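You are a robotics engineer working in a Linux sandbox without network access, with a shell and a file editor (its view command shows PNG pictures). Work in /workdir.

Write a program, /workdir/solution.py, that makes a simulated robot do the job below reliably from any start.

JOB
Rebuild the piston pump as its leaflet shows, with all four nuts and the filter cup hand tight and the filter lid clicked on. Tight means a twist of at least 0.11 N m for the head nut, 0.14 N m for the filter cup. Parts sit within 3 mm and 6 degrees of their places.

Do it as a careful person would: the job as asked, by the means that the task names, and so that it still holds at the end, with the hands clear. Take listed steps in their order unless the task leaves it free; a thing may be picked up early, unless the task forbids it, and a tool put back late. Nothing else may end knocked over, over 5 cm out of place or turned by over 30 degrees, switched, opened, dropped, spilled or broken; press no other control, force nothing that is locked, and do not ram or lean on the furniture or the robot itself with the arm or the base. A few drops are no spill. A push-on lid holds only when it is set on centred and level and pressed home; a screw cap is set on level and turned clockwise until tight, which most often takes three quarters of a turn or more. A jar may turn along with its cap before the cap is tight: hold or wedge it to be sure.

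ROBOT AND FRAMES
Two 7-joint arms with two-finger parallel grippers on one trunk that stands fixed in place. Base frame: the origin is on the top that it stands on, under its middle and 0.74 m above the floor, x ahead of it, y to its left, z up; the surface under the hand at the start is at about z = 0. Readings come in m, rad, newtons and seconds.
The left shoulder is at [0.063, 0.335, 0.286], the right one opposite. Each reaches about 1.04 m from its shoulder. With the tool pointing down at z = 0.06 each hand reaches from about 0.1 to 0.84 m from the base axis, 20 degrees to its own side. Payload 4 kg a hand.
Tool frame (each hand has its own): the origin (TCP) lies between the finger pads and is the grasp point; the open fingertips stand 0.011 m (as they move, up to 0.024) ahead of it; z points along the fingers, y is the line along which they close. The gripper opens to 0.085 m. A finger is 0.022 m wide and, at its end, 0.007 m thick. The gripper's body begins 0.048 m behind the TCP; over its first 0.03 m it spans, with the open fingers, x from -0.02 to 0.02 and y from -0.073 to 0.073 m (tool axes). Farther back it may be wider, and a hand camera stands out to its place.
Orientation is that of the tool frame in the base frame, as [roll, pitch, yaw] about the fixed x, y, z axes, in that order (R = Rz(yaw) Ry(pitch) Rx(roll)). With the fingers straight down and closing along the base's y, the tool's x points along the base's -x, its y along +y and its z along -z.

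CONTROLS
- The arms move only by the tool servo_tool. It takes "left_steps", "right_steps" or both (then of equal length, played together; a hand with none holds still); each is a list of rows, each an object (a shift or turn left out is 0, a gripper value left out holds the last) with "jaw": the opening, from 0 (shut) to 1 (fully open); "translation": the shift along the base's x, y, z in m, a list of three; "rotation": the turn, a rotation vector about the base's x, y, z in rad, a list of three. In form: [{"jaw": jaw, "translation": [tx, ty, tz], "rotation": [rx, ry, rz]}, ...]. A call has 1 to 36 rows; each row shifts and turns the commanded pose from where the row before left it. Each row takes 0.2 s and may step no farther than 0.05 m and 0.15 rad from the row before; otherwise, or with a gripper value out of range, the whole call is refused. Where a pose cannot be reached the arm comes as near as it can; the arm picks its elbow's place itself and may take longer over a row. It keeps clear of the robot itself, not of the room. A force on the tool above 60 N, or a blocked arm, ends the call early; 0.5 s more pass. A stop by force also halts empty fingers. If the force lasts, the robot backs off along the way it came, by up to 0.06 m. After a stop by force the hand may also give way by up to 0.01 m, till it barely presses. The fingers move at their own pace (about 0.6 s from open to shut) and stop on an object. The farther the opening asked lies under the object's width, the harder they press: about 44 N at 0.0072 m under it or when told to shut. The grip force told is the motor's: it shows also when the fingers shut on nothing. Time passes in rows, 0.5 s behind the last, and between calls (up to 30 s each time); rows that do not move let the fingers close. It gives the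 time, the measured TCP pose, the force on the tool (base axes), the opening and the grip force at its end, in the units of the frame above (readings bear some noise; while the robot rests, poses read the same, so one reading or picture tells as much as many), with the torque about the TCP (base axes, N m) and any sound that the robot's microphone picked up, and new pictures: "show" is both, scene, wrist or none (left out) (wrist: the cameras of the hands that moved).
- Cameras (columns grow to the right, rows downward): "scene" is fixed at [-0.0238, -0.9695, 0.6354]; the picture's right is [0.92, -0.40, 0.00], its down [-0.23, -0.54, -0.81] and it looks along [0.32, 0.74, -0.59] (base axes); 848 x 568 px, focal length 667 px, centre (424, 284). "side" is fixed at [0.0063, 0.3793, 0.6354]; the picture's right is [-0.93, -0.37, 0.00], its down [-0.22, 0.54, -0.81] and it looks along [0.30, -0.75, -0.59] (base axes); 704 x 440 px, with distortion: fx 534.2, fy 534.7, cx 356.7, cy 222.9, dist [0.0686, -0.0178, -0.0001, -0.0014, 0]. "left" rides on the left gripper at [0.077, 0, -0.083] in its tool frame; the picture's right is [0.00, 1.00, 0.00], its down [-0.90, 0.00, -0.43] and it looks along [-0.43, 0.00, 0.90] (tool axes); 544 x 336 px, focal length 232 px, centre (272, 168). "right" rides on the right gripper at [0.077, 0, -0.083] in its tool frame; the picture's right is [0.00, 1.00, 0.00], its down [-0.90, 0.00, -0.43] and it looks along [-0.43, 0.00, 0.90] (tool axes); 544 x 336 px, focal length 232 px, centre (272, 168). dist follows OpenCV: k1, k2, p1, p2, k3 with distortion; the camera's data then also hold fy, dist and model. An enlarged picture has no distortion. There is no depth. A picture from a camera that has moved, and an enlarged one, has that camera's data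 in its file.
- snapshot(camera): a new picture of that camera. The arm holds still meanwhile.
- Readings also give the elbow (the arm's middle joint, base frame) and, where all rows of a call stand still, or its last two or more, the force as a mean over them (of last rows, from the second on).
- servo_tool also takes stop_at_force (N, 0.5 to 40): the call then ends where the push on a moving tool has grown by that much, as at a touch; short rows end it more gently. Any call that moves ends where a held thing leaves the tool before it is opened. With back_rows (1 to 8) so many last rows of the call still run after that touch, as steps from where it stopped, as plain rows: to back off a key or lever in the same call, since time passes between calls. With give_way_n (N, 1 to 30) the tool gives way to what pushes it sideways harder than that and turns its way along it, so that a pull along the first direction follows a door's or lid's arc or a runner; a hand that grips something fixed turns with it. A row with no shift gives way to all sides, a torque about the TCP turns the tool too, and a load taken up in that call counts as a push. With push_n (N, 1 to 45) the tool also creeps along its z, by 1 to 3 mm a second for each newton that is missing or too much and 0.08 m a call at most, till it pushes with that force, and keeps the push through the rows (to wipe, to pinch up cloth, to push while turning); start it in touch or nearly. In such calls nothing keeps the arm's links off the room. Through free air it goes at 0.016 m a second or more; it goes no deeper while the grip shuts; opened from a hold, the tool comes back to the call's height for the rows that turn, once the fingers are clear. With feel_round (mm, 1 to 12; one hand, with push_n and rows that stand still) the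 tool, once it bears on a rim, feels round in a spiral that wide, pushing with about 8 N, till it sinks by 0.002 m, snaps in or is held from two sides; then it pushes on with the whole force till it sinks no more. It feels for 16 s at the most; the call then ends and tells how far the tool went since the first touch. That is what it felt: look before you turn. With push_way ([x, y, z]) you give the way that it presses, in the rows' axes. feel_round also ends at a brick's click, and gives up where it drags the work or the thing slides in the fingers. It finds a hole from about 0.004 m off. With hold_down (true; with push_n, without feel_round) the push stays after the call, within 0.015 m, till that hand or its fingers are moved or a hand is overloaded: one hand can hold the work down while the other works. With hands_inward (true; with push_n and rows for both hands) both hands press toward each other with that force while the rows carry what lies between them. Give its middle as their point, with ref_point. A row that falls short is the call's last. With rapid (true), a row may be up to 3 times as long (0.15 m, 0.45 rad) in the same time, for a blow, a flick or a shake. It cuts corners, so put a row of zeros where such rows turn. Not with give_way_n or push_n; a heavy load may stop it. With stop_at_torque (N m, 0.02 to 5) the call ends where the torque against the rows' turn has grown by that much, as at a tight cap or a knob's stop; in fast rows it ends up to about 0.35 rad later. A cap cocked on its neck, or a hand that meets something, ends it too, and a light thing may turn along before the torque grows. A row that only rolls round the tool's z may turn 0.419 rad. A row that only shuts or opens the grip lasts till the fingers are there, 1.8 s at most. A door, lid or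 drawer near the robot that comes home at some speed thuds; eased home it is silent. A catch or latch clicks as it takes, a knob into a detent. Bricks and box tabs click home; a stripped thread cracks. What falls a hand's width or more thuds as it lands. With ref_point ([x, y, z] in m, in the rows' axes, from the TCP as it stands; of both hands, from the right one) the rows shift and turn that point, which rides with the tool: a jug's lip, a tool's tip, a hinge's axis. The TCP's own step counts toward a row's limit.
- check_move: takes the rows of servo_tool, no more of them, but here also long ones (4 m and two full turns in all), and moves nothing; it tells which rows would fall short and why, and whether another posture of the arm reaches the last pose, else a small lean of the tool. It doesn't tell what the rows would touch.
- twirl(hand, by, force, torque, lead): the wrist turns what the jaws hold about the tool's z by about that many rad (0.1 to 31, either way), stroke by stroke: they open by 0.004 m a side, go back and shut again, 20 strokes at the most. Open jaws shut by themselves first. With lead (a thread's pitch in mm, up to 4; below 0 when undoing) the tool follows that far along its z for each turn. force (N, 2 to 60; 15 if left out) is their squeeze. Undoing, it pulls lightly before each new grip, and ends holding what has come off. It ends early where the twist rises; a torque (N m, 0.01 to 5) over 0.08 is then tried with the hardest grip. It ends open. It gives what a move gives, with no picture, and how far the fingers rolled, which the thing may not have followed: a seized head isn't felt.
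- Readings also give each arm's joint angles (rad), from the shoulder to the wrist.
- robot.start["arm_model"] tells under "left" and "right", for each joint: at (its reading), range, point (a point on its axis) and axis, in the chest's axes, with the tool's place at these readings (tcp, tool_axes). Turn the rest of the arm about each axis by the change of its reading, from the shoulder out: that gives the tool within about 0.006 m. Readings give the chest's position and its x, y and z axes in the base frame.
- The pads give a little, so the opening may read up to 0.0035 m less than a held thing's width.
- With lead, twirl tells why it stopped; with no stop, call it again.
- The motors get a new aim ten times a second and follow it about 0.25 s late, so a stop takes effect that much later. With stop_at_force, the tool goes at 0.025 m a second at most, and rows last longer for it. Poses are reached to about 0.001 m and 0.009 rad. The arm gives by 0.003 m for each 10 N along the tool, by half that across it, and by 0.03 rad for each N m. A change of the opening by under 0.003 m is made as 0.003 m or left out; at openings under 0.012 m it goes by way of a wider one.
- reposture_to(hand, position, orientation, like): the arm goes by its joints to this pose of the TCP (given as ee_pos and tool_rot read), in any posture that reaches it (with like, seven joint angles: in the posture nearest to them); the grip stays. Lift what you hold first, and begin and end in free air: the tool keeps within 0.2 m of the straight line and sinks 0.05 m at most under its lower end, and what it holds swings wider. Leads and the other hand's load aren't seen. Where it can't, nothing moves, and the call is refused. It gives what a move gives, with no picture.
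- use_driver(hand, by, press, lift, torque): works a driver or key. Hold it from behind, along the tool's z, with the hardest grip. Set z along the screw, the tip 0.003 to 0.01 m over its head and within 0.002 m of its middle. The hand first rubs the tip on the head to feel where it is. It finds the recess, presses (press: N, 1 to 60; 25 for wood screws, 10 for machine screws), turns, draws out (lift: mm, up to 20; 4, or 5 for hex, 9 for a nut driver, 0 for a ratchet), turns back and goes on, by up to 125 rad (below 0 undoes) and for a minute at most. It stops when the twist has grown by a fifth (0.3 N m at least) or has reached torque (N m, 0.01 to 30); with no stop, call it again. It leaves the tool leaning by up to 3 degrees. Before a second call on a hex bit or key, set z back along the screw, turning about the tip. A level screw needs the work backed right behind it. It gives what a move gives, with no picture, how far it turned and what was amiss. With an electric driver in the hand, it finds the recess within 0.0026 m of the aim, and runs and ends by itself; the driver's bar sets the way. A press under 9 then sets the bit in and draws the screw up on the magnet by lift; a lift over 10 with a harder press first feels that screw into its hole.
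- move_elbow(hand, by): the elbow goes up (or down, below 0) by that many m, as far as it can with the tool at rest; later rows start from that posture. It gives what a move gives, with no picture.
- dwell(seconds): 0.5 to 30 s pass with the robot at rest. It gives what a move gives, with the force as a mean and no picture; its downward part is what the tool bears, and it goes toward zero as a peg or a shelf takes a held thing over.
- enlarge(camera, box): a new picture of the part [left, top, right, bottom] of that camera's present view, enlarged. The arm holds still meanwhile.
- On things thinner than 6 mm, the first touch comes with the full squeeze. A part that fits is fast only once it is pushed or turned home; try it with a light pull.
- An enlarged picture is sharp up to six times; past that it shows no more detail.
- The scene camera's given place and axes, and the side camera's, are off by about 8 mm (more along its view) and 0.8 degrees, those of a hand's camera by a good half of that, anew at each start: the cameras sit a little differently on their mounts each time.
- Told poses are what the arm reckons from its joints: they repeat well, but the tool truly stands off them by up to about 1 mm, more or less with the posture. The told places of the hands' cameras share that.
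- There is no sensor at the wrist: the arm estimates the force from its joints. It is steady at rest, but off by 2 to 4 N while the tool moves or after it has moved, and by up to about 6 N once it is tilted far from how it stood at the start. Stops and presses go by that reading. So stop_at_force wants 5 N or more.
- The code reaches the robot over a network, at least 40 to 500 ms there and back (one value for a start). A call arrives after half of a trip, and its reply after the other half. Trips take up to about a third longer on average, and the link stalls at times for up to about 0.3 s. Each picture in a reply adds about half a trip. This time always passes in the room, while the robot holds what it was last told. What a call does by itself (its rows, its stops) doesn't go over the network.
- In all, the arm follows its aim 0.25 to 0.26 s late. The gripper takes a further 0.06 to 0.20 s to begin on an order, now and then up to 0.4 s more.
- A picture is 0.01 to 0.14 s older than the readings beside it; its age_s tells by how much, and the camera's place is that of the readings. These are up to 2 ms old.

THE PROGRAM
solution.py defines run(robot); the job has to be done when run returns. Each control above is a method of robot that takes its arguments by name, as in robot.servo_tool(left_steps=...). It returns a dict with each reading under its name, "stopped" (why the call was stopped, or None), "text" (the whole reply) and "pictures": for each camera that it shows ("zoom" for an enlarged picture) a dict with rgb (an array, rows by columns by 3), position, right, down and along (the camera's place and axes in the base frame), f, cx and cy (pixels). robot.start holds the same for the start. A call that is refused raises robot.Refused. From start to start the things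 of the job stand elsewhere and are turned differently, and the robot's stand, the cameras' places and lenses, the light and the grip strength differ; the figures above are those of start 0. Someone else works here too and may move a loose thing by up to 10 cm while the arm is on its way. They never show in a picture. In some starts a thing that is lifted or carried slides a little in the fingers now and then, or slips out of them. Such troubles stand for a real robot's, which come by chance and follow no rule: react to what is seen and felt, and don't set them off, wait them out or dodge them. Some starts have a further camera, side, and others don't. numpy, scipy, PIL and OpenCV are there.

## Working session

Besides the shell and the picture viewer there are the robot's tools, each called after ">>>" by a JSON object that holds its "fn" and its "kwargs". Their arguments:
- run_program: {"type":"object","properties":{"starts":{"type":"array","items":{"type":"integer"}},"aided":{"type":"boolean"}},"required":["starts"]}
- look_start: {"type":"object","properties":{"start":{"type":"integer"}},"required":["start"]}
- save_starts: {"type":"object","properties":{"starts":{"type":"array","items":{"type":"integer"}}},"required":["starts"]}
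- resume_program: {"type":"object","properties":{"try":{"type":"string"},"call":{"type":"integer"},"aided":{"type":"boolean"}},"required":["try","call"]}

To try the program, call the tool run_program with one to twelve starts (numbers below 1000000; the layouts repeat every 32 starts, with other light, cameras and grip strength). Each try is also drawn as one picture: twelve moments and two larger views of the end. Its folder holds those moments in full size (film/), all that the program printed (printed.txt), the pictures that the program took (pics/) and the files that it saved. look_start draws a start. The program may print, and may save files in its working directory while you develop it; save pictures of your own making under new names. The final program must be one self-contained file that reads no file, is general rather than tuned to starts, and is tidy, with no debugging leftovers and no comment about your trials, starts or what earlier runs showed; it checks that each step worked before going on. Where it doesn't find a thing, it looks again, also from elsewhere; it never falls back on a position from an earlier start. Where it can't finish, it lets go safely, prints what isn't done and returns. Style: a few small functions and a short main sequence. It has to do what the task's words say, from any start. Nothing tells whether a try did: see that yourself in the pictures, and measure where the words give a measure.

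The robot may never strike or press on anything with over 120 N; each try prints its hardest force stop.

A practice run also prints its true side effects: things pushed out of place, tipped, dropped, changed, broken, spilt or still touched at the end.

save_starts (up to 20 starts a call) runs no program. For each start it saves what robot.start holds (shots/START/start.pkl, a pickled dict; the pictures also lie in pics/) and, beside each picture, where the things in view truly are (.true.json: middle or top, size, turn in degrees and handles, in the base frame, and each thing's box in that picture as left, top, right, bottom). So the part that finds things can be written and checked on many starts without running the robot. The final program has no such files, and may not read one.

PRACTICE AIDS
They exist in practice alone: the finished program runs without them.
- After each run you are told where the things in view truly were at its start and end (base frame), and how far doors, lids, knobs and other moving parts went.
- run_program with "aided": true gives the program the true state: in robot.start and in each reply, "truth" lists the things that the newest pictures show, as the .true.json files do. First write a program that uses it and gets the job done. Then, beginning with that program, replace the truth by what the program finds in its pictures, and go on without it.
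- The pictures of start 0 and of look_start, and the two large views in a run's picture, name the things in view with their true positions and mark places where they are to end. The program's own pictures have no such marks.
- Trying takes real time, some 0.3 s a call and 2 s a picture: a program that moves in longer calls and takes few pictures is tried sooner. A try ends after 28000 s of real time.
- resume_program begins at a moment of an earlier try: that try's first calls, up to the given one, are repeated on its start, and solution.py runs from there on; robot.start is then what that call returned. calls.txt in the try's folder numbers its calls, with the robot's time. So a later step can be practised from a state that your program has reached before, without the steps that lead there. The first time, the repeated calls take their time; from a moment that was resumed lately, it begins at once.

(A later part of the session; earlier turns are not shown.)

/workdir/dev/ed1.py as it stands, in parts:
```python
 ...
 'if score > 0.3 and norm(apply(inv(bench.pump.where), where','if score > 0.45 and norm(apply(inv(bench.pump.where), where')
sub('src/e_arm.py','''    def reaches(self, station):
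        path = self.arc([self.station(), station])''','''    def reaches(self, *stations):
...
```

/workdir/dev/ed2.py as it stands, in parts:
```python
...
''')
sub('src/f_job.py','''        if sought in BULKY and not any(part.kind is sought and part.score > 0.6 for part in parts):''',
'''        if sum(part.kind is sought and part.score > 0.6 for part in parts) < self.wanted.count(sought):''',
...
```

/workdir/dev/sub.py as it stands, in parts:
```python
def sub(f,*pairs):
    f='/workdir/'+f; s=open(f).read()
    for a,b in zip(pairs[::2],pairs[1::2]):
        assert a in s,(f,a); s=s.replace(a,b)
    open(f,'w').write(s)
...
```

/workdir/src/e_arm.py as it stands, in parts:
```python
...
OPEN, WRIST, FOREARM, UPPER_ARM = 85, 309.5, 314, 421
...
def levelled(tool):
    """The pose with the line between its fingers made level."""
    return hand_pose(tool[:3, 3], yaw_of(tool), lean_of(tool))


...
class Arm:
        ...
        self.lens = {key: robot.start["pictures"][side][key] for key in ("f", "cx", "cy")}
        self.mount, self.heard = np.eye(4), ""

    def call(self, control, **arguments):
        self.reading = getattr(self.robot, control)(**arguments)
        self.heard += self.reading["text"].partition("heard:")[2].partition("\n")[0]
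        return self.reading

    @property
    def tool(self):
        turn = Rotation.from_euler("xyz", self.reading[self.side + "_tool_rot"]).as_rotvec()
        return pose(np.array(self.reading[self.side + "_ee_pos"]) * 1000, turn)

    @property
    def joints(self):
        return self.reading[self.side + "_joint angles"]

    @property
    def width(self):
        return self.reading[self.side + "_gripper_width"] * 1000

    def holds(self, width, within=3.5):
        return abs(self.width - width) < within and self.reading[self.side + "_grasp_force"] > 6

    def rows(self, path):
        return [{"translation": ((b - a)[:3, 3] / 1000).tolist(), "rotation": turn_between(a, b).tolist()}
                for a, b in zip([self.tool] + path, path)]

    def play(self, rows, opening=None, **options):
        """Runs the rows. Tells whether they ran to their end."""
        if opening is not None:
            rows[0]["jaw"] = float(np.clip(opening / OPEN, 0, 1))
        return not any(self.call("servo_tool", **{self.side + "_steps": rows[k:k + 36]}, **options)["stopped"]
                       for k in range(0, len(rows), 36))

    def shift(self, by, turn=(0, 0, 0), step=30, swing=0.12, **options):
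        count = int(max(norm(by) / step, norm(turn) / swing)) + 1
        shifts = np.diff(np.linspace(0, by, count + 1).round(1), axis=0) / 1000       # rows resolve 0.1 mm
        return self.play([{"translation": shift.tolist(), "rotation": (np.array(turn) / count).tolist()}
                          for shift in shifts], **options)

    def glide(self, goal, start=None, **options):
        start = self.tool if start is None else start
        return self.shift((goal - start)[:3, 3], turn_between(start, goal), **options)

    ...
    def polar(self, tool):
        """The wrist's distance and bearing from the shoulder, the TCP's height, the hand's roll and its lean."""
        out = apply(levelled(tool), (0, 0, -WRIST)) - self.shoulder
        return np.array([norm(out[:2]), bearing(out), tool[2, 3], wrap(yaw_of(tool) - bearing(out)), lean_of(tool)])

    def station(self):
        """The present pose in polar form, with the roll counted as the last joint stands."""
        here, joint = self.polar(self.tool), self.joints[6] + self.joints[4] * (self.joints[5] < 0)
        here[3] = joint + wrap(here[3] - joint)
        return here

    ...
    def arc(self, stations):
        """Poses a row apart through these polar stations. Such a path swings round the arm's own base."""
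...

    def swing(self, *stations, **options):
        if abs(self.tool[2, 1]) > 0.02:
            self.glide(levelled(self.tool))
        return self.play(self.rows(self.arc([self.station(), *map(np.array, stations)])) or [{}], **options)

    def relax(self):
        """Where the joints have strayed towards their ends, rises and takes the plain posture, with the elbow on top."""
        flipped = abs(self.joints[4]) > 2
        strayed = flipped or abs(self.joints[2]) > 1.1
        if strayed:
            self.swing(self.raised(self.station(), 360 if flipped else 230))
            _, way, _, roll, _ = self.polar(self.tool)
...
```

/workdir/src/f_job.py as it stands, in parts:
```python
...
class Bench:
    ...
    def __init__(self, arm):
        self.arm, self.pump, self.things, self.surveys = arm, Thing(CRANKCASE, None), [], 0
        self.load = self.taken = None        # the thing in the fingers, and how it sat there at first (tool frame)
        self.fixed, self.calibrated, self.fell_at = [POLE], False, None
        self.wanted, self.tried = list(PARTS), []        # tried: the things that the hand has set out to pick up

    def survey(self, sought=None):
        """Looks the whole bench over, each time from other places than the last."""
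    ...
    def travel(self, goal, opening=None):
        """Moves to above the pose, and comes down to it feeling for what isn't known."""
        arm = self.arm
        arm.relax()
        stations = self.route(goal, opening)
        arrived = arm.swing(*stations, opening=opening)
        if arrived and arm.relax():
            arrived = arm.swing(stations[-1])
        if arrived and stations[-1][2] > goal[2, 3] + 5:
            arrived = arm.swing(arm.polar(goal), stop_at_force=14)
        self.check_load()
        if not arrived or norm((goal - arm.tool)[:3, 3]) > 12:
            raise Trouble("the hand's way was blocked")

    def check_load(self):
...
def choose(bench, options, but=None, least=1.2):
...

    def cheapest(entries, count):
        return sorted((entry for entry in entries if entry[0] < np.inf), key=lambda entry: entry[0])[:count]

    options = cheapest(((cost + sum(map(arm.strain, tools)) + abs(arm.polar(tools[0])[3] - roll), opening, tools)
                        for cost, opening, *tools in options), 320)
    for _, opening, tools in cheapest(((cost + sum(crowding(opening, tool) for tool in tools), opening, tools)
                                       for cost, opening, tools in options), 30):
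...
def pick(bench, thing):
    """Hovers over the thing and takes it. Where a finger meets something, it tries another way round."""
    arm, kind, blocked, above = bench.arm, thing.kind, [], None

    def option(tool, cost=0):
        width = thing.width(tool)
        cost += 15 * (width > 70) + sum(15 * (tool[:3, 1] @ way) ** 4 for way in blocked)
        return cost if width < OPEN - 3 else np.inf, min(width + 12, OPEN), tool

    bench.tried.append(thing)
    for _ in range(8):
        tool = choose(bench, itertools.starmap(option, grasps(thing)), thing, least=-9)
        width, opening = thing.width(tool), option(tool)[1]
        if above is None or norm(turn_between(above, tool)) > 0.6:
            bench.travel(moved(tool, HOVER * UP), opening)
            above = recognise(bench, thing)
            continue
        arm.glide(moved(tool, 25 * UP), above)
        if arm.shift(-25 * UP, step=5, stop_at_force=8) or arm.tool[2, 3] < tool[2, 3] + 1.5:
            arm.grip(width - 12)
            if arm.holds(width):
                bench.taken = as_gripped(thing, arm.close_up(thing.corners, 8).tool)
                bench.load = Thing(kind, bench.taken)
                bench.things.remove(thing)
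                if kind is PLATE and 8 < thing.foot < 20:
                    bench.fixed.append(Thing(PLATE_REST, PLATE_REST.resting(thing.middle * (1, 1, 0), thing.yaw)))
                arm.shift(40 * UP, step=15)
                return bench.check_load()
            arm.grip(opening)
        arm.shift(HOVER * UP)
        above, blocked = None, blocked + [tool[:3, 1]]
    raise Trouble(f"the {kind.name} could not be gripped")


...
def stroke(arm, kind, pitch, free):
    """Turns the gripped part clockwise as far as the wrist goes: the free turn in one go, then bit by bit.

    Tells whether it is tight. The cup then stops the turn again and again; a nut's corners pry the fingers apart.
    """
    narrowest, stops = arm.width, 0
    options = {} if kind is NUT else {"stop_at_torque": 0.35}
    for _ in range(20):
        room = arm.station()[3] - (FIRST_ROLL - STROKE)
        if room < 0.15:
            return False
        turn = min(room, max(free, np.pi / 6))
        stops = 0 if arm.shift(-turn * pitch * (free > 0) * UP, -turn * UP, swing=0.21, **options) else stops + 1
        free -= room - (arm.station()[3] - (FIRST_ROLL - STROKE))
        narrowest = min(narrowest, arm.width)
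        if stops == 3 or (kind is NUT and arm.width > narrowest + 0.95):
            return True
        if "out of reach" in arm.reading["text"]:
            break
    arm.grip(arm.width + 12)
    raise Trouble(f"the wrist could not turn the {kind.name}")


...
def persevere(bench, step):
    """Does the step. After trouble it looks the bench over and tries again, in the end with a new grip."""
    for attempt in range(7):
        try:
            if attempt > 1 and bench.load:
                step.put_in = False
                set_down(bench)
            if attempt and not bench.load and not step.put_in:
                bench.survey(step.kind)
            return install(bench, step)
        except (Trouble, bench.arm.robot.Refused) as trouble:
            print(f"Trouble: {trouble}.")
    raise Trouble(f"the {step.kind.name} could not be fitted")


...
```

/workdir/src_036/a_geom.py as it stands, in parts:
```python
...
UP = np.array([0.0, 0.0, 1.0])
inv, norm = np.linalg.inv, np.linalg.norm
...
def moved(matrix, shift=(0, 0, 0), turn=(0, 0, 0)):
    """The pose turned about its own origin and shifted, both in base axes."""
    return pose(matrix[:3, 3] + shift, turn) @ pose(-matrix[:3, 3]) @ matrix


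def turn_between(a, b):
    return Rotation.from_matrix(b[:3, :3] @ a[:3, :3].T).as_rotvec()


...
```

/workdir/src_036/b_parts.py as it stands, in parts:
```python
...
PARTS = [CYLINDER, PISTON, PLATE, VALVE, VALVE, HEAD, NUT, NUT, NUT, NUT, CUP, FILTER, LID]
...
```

```bash
cd /workdir; sed -n 30,56p runs/040_start102/log.txt | cut -c1-360; echo; sed -n 30,50p runs/040_start110/log.txt | cut -c1-360; python - <<E
import pickle
E
```

```text
 found pleated filter 0.76@146,-462,13
 found filter lid 0.80@365,-488,7
 found nut block 0.69@255,-394,6
 found piston block 0.62@394,59,16
 found leaflet 1.00@658,-204,71
STEP 10 filter cup call 36 real 164
  #37 check right hand would fall short: row 18, 19, 20 (row 18: the arm would meet the robot's body; short by 0.042 m and 0.209 rad; no clear posture reaches the last pose from here; it does with the tool turned by [-0.07, 0.122, 0.227] rad about the base axes)
  #39 99.7 servo 36  [ 164.1 -271.5  169.3] F [1.0, -2.2, 1.9] Mz 0.22 w 62.4 0.0 |q [-0.25  0.34  0.09  2.37 -0.33  1.16  2.99] el 0.6821 |
  #40 100.9 servo 2  [ 145.3 -255.3  169.4] F [1.1, -1.6, 1.6] Mz 0.28 w 62.4 0.0 |q [-0.29  0.42  0.03  2.4  -0.35  1.17  3.02] el 0.669 | right hand out of reach, approached as far as the arm can: row 2 (row 2: the arm would meet the robot's body; short by 0.023 m and 0.122 rad)
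  #41 101.9 servo 3 {'stop_at_force': 14} [ 145.4 -255.5  167.6] F [0.7, -1.0, 1.8] Mz 0.27 w 62.4 0.1 |q [-0.29  0.43  0.03  2.4  -0.35  1.16  3.02] el 0.6681 | right hand out of reach, approached as far as the arm can: row 1 (row 1: the arm would meet the robot's body; short by 0.027 m and 0.035 rad)
RESULT setup failed filter cup the hand's way was blocked
STEP 5 cylinder head call 41 real 181
  #43 108.0 servo 20  [205.7  74.2 167.9] F [-0.1, 0.1, 0.9] Mz 0.34 w 68.3 0.0 |q [ 0.46  0.9  -0.43  1.53 -0.51  1.37  2.35] el 0.5481 |
  #44 112.3 servo 2 {'stop_at_force': 14} [205.   73.7  80.7] F [-1.1, -0.3, 2.4] Mz 0.37 w 68.0 0.1 |q [ 0.48  1.06 -0.4   1.54 -0.48  1.24  2.44] el 0.4941 |
 fit hover cylinder head [187.85  77.58  -0.  ] yaw 167.7 tilt [0. 0.] moved [-1.35 -0.36 -0.  ] score 0.59 SIDE 0 []
 fit 2 recognise [188.06  77.54   1.08] yaw 167.7 tilt [0. 0.] score 0.72 
  #47 114.4 servo 2  [205.8  72.7  45.1] F [-1.7, -0.8, 2.6] Mz 0.17 w 68.0 0.1 |q [ 0.49  1.13 -0.38  1.52 -0.48  1.2   2.49] el 0.4669 |
  #48 116.4 servo 6 {'stop_at_force': 8} [205.9  72.7  20. ] F [-0.1, -0.6, 2.5] Mz 0.22 w 68.0 0.0 |q [ 0.5   1.18 -0.38  1.5  -0.47  1.17  2.51] el 0.447 |
  #49 118.1 servo 2  [206.   72.8  20.2] F [0.1, -0.5, 3.3] Mz 0.24 w 56.0 21.5 |q [ 0.5   1.18 -0.38  1.5  -0.47  1.17  2.51] el 0.447 |
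  #51 120.8 servo 3  [204.9  73.2  59.8] F [-0.5, -1.0, -2.7] Mz 0.08 w 56.0 22.0 |q [ 0.49  1.1  -0.38  1.53 -0.48  1.22  2.48] el 0.4791 |
  #52 check right hand would fall short: row 15, 16, 17 (row 15: joint 6 at its end (1 is at the shoulder); short by 0.037 m and 0.175 rad; no clear posture reaches the last pose from here; it does with the tool turned by [0.192, 0.052, -0.175] rad about the base axes)
  #53 check right hand would fall short: row 11, 12, 13, 14, 15, 16, 17, 18 (row 11: the arm would meet the other arm; short by 0.009 m and 0.017 rad; no clear posture reaches the last pose from here; it does with the tool turned by [0.035, -0.07, 0.244] rad about the base axes)
  #55 130.6 servo 36  [226.8  50.1 210.1] F [0.4, 0.3, -0.9] Mz 0.33 w 56.0 21.6 |q [ 1.06  0.9   0.28  1.11 -0.45  1.96 -0.26] el 0.5469 |
  #56 132.3 servo 3  [170.5  16.9 209.7] F [-0.2, 0.4, -0.9] Mz 0.36 w 56.0 22.3 |q [ 0.85  1.04 -0.17  1.18 -0.38  2.05 -0.47] el 0.498 |
  #57 136.5 servo 2 {'stop_at_force': 14} [169.5  16.7 124.4] F [-1.7, -0.4, 0.3] Mz 0.41 w 56.0 22.0 |q [ 0.86  1.19 -0.15  1.17 -0.34  1.93 -0.41] el 0.4439 |
  #58 138.1 servo 2  [169.5  16.7 124.8] F [-1.8, -0.5, 1.8] Mz 0.37 w 85.1 0.0 |q [ 0.86  1.19 -0.15  1.17 -0.34  1.93 -0.41] el 0.4439 |
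SURVEY

 found pleated filter 0.82@425,-209,13
 found filter lid 0.86@328,-321,7
 found nut block 0.64@206,-240,6 0.46@206,340,5
 found piston block 0.62@345,207,16
 found leaflet 1.00@596,48,71
STEP 10 filter cup call 36 real 161
  #37 check right hand would fall short: row 21, 22, 23 (row 21: the arm would meet the robot's body; short by 0.045 m and 0.227 rad; no clear posture reaches the last pose from here; it does with the tool turned by [-0.14, -0.035, 0.227] rad about the base axes)
  #39 90.5 servo 36  [ 202.6 -136.9  168.4] F [1.4, -1.1, -0.3] Mz -0.09 w 62.3 0.1 |q [ 0.21  0.2  -0.76  2.23  0.12  0.87  2.56] el 0.6991 |
  #40 92.6 servo 7  [  20.5 -226.6  168.3] F [1.9, -2.0, -0.1] Mz -0.36 w 62.3 0.0 |q [ 0.3   0.59 -0.77  2.38 -0.12  1.06  2.57] el 0.6369 | right hand out of reach, approached as far as the arm can: row 7 (row 7: the arm would meet the robot's body; short by 0.02 m and 0.105 rad)
  #41 95.0 servo 3 {'stop_at_force': 14} [  12.3 -230.5  128.2] F [-1.2, -3.1, 0.4] Mz -0.33 w 62.3 0.0 |q [ 0.39  0.77 -0.67  2.41 -0.07  0.9   2.57] el 0.5901 | right hand out of reach, approached as far as the arm can: row 2 (row 2: the arm would meet the robot's body; short by 0.015 m and 0.017 rad)
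RESULT setup failed filter cup the hand's way was blocked
STEP 5 cylinder head call 41 real 178
  #42 check right hand would fall short: row 1 (row 1: the arm would meet the robot's body; short by 0.028 m and 0.0 rad; another posture of the arm reaches the last pose)
  #43 check right hand would fall short: row 1 (row 1: the arm would meet the robot's body; short by 0.028 m and 0.0 rad; another posture of the arm reaches the last pose)
  #44 check right hand would fall short: row 25 (row 25: joint 6 at its end (1 is at the shoulder); short by 0.005 m and 0.035 rad; another posture of the arm reaches the last pose)
  #46 97.6 servo 28  [  12.3 -230.5  133.3] F [-1.6, -1.3, -1.8] Mz -0.19 w 68.3 0.0 |q [ 0.38  0.75 -0.68  2.41 -0.08  0.92  2.57] el 0.5949 | right hand out of reach, approached as far as the arm can: row 1 (row 1: the arm would meet the robot's body; short by 0.035 m and 0.0 rad)
  #47 105.2 servo 16 {'stop_at_force': 14} [ 15.6 -62.3 117.7] F [-1.3, -4.5, 0.6] Mz -0.62 w 68.3 0.0 |q [ 0.32  0.79 -0.77  2.35 -0.52  0.58  2.43] el 0.5851 | right hand out of reach, approached as far as the arm can: row 6 (row 6: the arm would meet the robot's body; short by 0.023 m and 0.087 rad)
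RESULT setup failed cylinder head the hand's way was blocked
STEP 12 filter lid call 47 real 184
  #49 112.2 servo 29  [ 331.9 -336.9  317.4] F [-1.1, -3.9, 1.3] Mz -0.32 w 68.3 0.0 |q [-0.92  0.47 -0.41  1.74 -0.46  1.73  2.48] el 0.6612 |
  #50 122.4 servo 6 {'stop_at_force': 14} [ 332.9 -335.6   80.6] F [-1.2, -4.0, 1.8] Mz -0.23 w 68.3 0.1 |q [-0.83  0.95 -0.31  1.89 -0.36  1.18  2.72] el 0.5331 |
```

```bash
cd /workdir; cat dev/sub.py; python - <<'E'
import sys; sys.path.insert(0,'dev')
from sub import *
sub('src/e_arm.py',
'''    def holds(self, width, within=3.5):''',
'''    @property
    def fell_short(self):
        return "out of reach" in self.reading["text"]

    def holds(self, width, within=3.5):''',
'''        return not any(self.call("servo_tool", **{self.side + "_steps": rows[k:k + 36]}, **options)["stopped"]
                       for k in range(0, len(rows), 36))
''',
'''        return not any(self.call("servo_tool", **{self.side + "_steps": rows[k:k + 36]}, **options)["stopped"]
                       or self.fell_short for k in range(0, len(rows), 36))
''',
'''    def swing(self, *stations, **options):
        if abs(self.tool[2, 1]) > 0.02:
            self.glide(levelled(self.tool))
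        return self.play(self.rows(self.arc([self.station(), *map(np.array, stations)])) or [{}], **options)
''',
'''    def swing(self, *stations, **options):
        """Moves through the stations and tells whether it arrived. Where the arm falls short, it backs out a little."""
        if abs(self.tool[2, 1]) > 0.02:
            self.glide(levelled(self.tool))
        path = [self.tool] + self.arc([self.station(), *map(np.array, stations)])
        arrived = self.play(self.rows(path[1:]) or [{}], **options)
        if self.fell_short:
            reached = np.argmin([norm((tool - self.tool) @ (200, 200, 0, 1)) for tool in path])
            self.glide(path[max(reached - 4, 0)])
        return arrived
''')
E
grep -n "out of reach" runs/036_*/log.txt | cut -c1-60,200-420 | head -20
```

```text
def sub(f,*pairs):
    f='/workdir/'+f; s=open(f).read()
    for a,b in zip(pairs[::2],pairs[1::2]):
        assert a in s,(f,a); s=s.replace(a,b)
    open(f,'w').write(s)
def cut(f,a,b,new):
    f='/workdir/'+f; s=open(f).read(); i=s.index(a); j=s.index(b,i+1) if b else len(s); open(f,'w').write(s[:i]+new+s[j:])
```

```bash
cd /workdir; python - <<'E'
import sys; sys.path.insert(0,'dev')
from sub import *
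sub('src/e_arm.py',
'''np.argmin([norm((tool - self.tool) @ (200, 200, 0, 1)) for tool in path])''','''np.argmin([norm(tool - self.tool) for tool in path])''')
sub('src/f_job.py',
'''        self.wanted, self.tried = list(PARTS), []        # tried: the things that the hand has set out to pick up
''','''        self.wanted, self.tried = list(PARTS), []        # tried: the things that the hand has set out to pick up
        self.failed = []                     # the tool poses in which the hand has failed in the present step
''',
'''        if not arrived or norm((goal - arm.tool)[:3, 3]) > 12:
            raise''','''        if not arrived or norm((goal - arm.tool)[:3, 3]) > 12:
            self.failed.append(goal)
            raise''',
'''    def cheapest(entries, count):
        return sorted((entry for entry in entries if entry[0] < np.inf), key=lambda entry: entry[0])[:count]

    options = cheapest(((cost + sum(map(arm.strain, tools)) + abs(arm.polar(tools[0])[3] - roll), opening, tools)
                        for cost, opening, *tools in options), 320)
''','''    def doubt(tool):
        return sum(15 * (tool[:3, 1] @ other[:3, 1]) ** 4 + 15 * (norm(turn_between(tool, other)) < 0.3)
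                   for other in bench.failed if norm((tool - other)[:2, 3]) < 40)

    def cheapest(entries, count):
        return sorted((entry for entry in entries if entry[0] < np.inf), key=lambda entry: entry[0])[:count]

    options = cheapest(((cost + sum(map(arm.strain, tools)) + doubt(tools[0]) + abs(arm.polar(tools[0])[3] - roll),
                         opening, tools) for cost, opening, *tools in options), 320)
''',
'''    arm, kind, blocked, above = bench.arm, thing.kind, [], None
''','''    arm, kind, above = bench.arm, thing.kind, None
''',
'''        cost += 15 * (width > 70) + sum(15 * (tool[:3, 1] @ way) ** 4 for way in blocked)
        return cost if width < OPEN - 3 else np.inf, min(width + 12, OPEN), tool
''','''        return cost + 15 * (width > 70) if width < OPEN - 3 else np.inf, min(width + 12, OPEN), tool
''',
'''        arm.glide(moved(tool, 25 * UP), above)
        if arm.shift(-25 * UP, step=5, stop_at_force=8) or arm.tool[2, 3] < tool[2, 3] + 1.5:
''','''        free = arm.glide(moved(tool, 25 * UP), above, stop_at_force=12) and arm.shift(-25 * UP, step=5, stop_at_force=8)
        if free or arm.tool[2, 3] < tool[2, 3] + 1.5:
''',
'''        above, blocked = None, blocked + [tool[:3, 1]]
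''','''        bench.failed.append(tool)
        above = None
''',
'''        stops = 0 if arm.shift(-turn * pitch * (free > 0) * UP, -turn * UP, swing=0.21, **options) else stops + 1
''','''        stops = 0 if arm.shift(-turn * pitch * (free > 0) * UP, -turn * UP, swing=0.21, **options) else stops + 1
        if arm.fell_short:
            break
''',
'''            return True
        if "out of reach" in arm.reading["text"]:
            break
''','''            return True
''',
'''    for attempt in range(7):
        try:
            if attempt > 1 and bench.load:''','''    bench.failed = []
    for attempt in range(7):
        try:
            if attempt > 1 and bench.load:''')
E
sed -i 's/^            log(.STEP., i, kind.name/            bench.failed = []; log('"'"'STEP'"'"', i, kind.name/' dev/x_flip.py; grep -n "bench.failed" dev/x_flip.py; python build.py limit=2700
```

```text
14:            bench.failed = []; log('STEP', i, kind.name, 'call', SPY[0].n, 'real %.0f' % (time.time() - T0))
1472 lines
```

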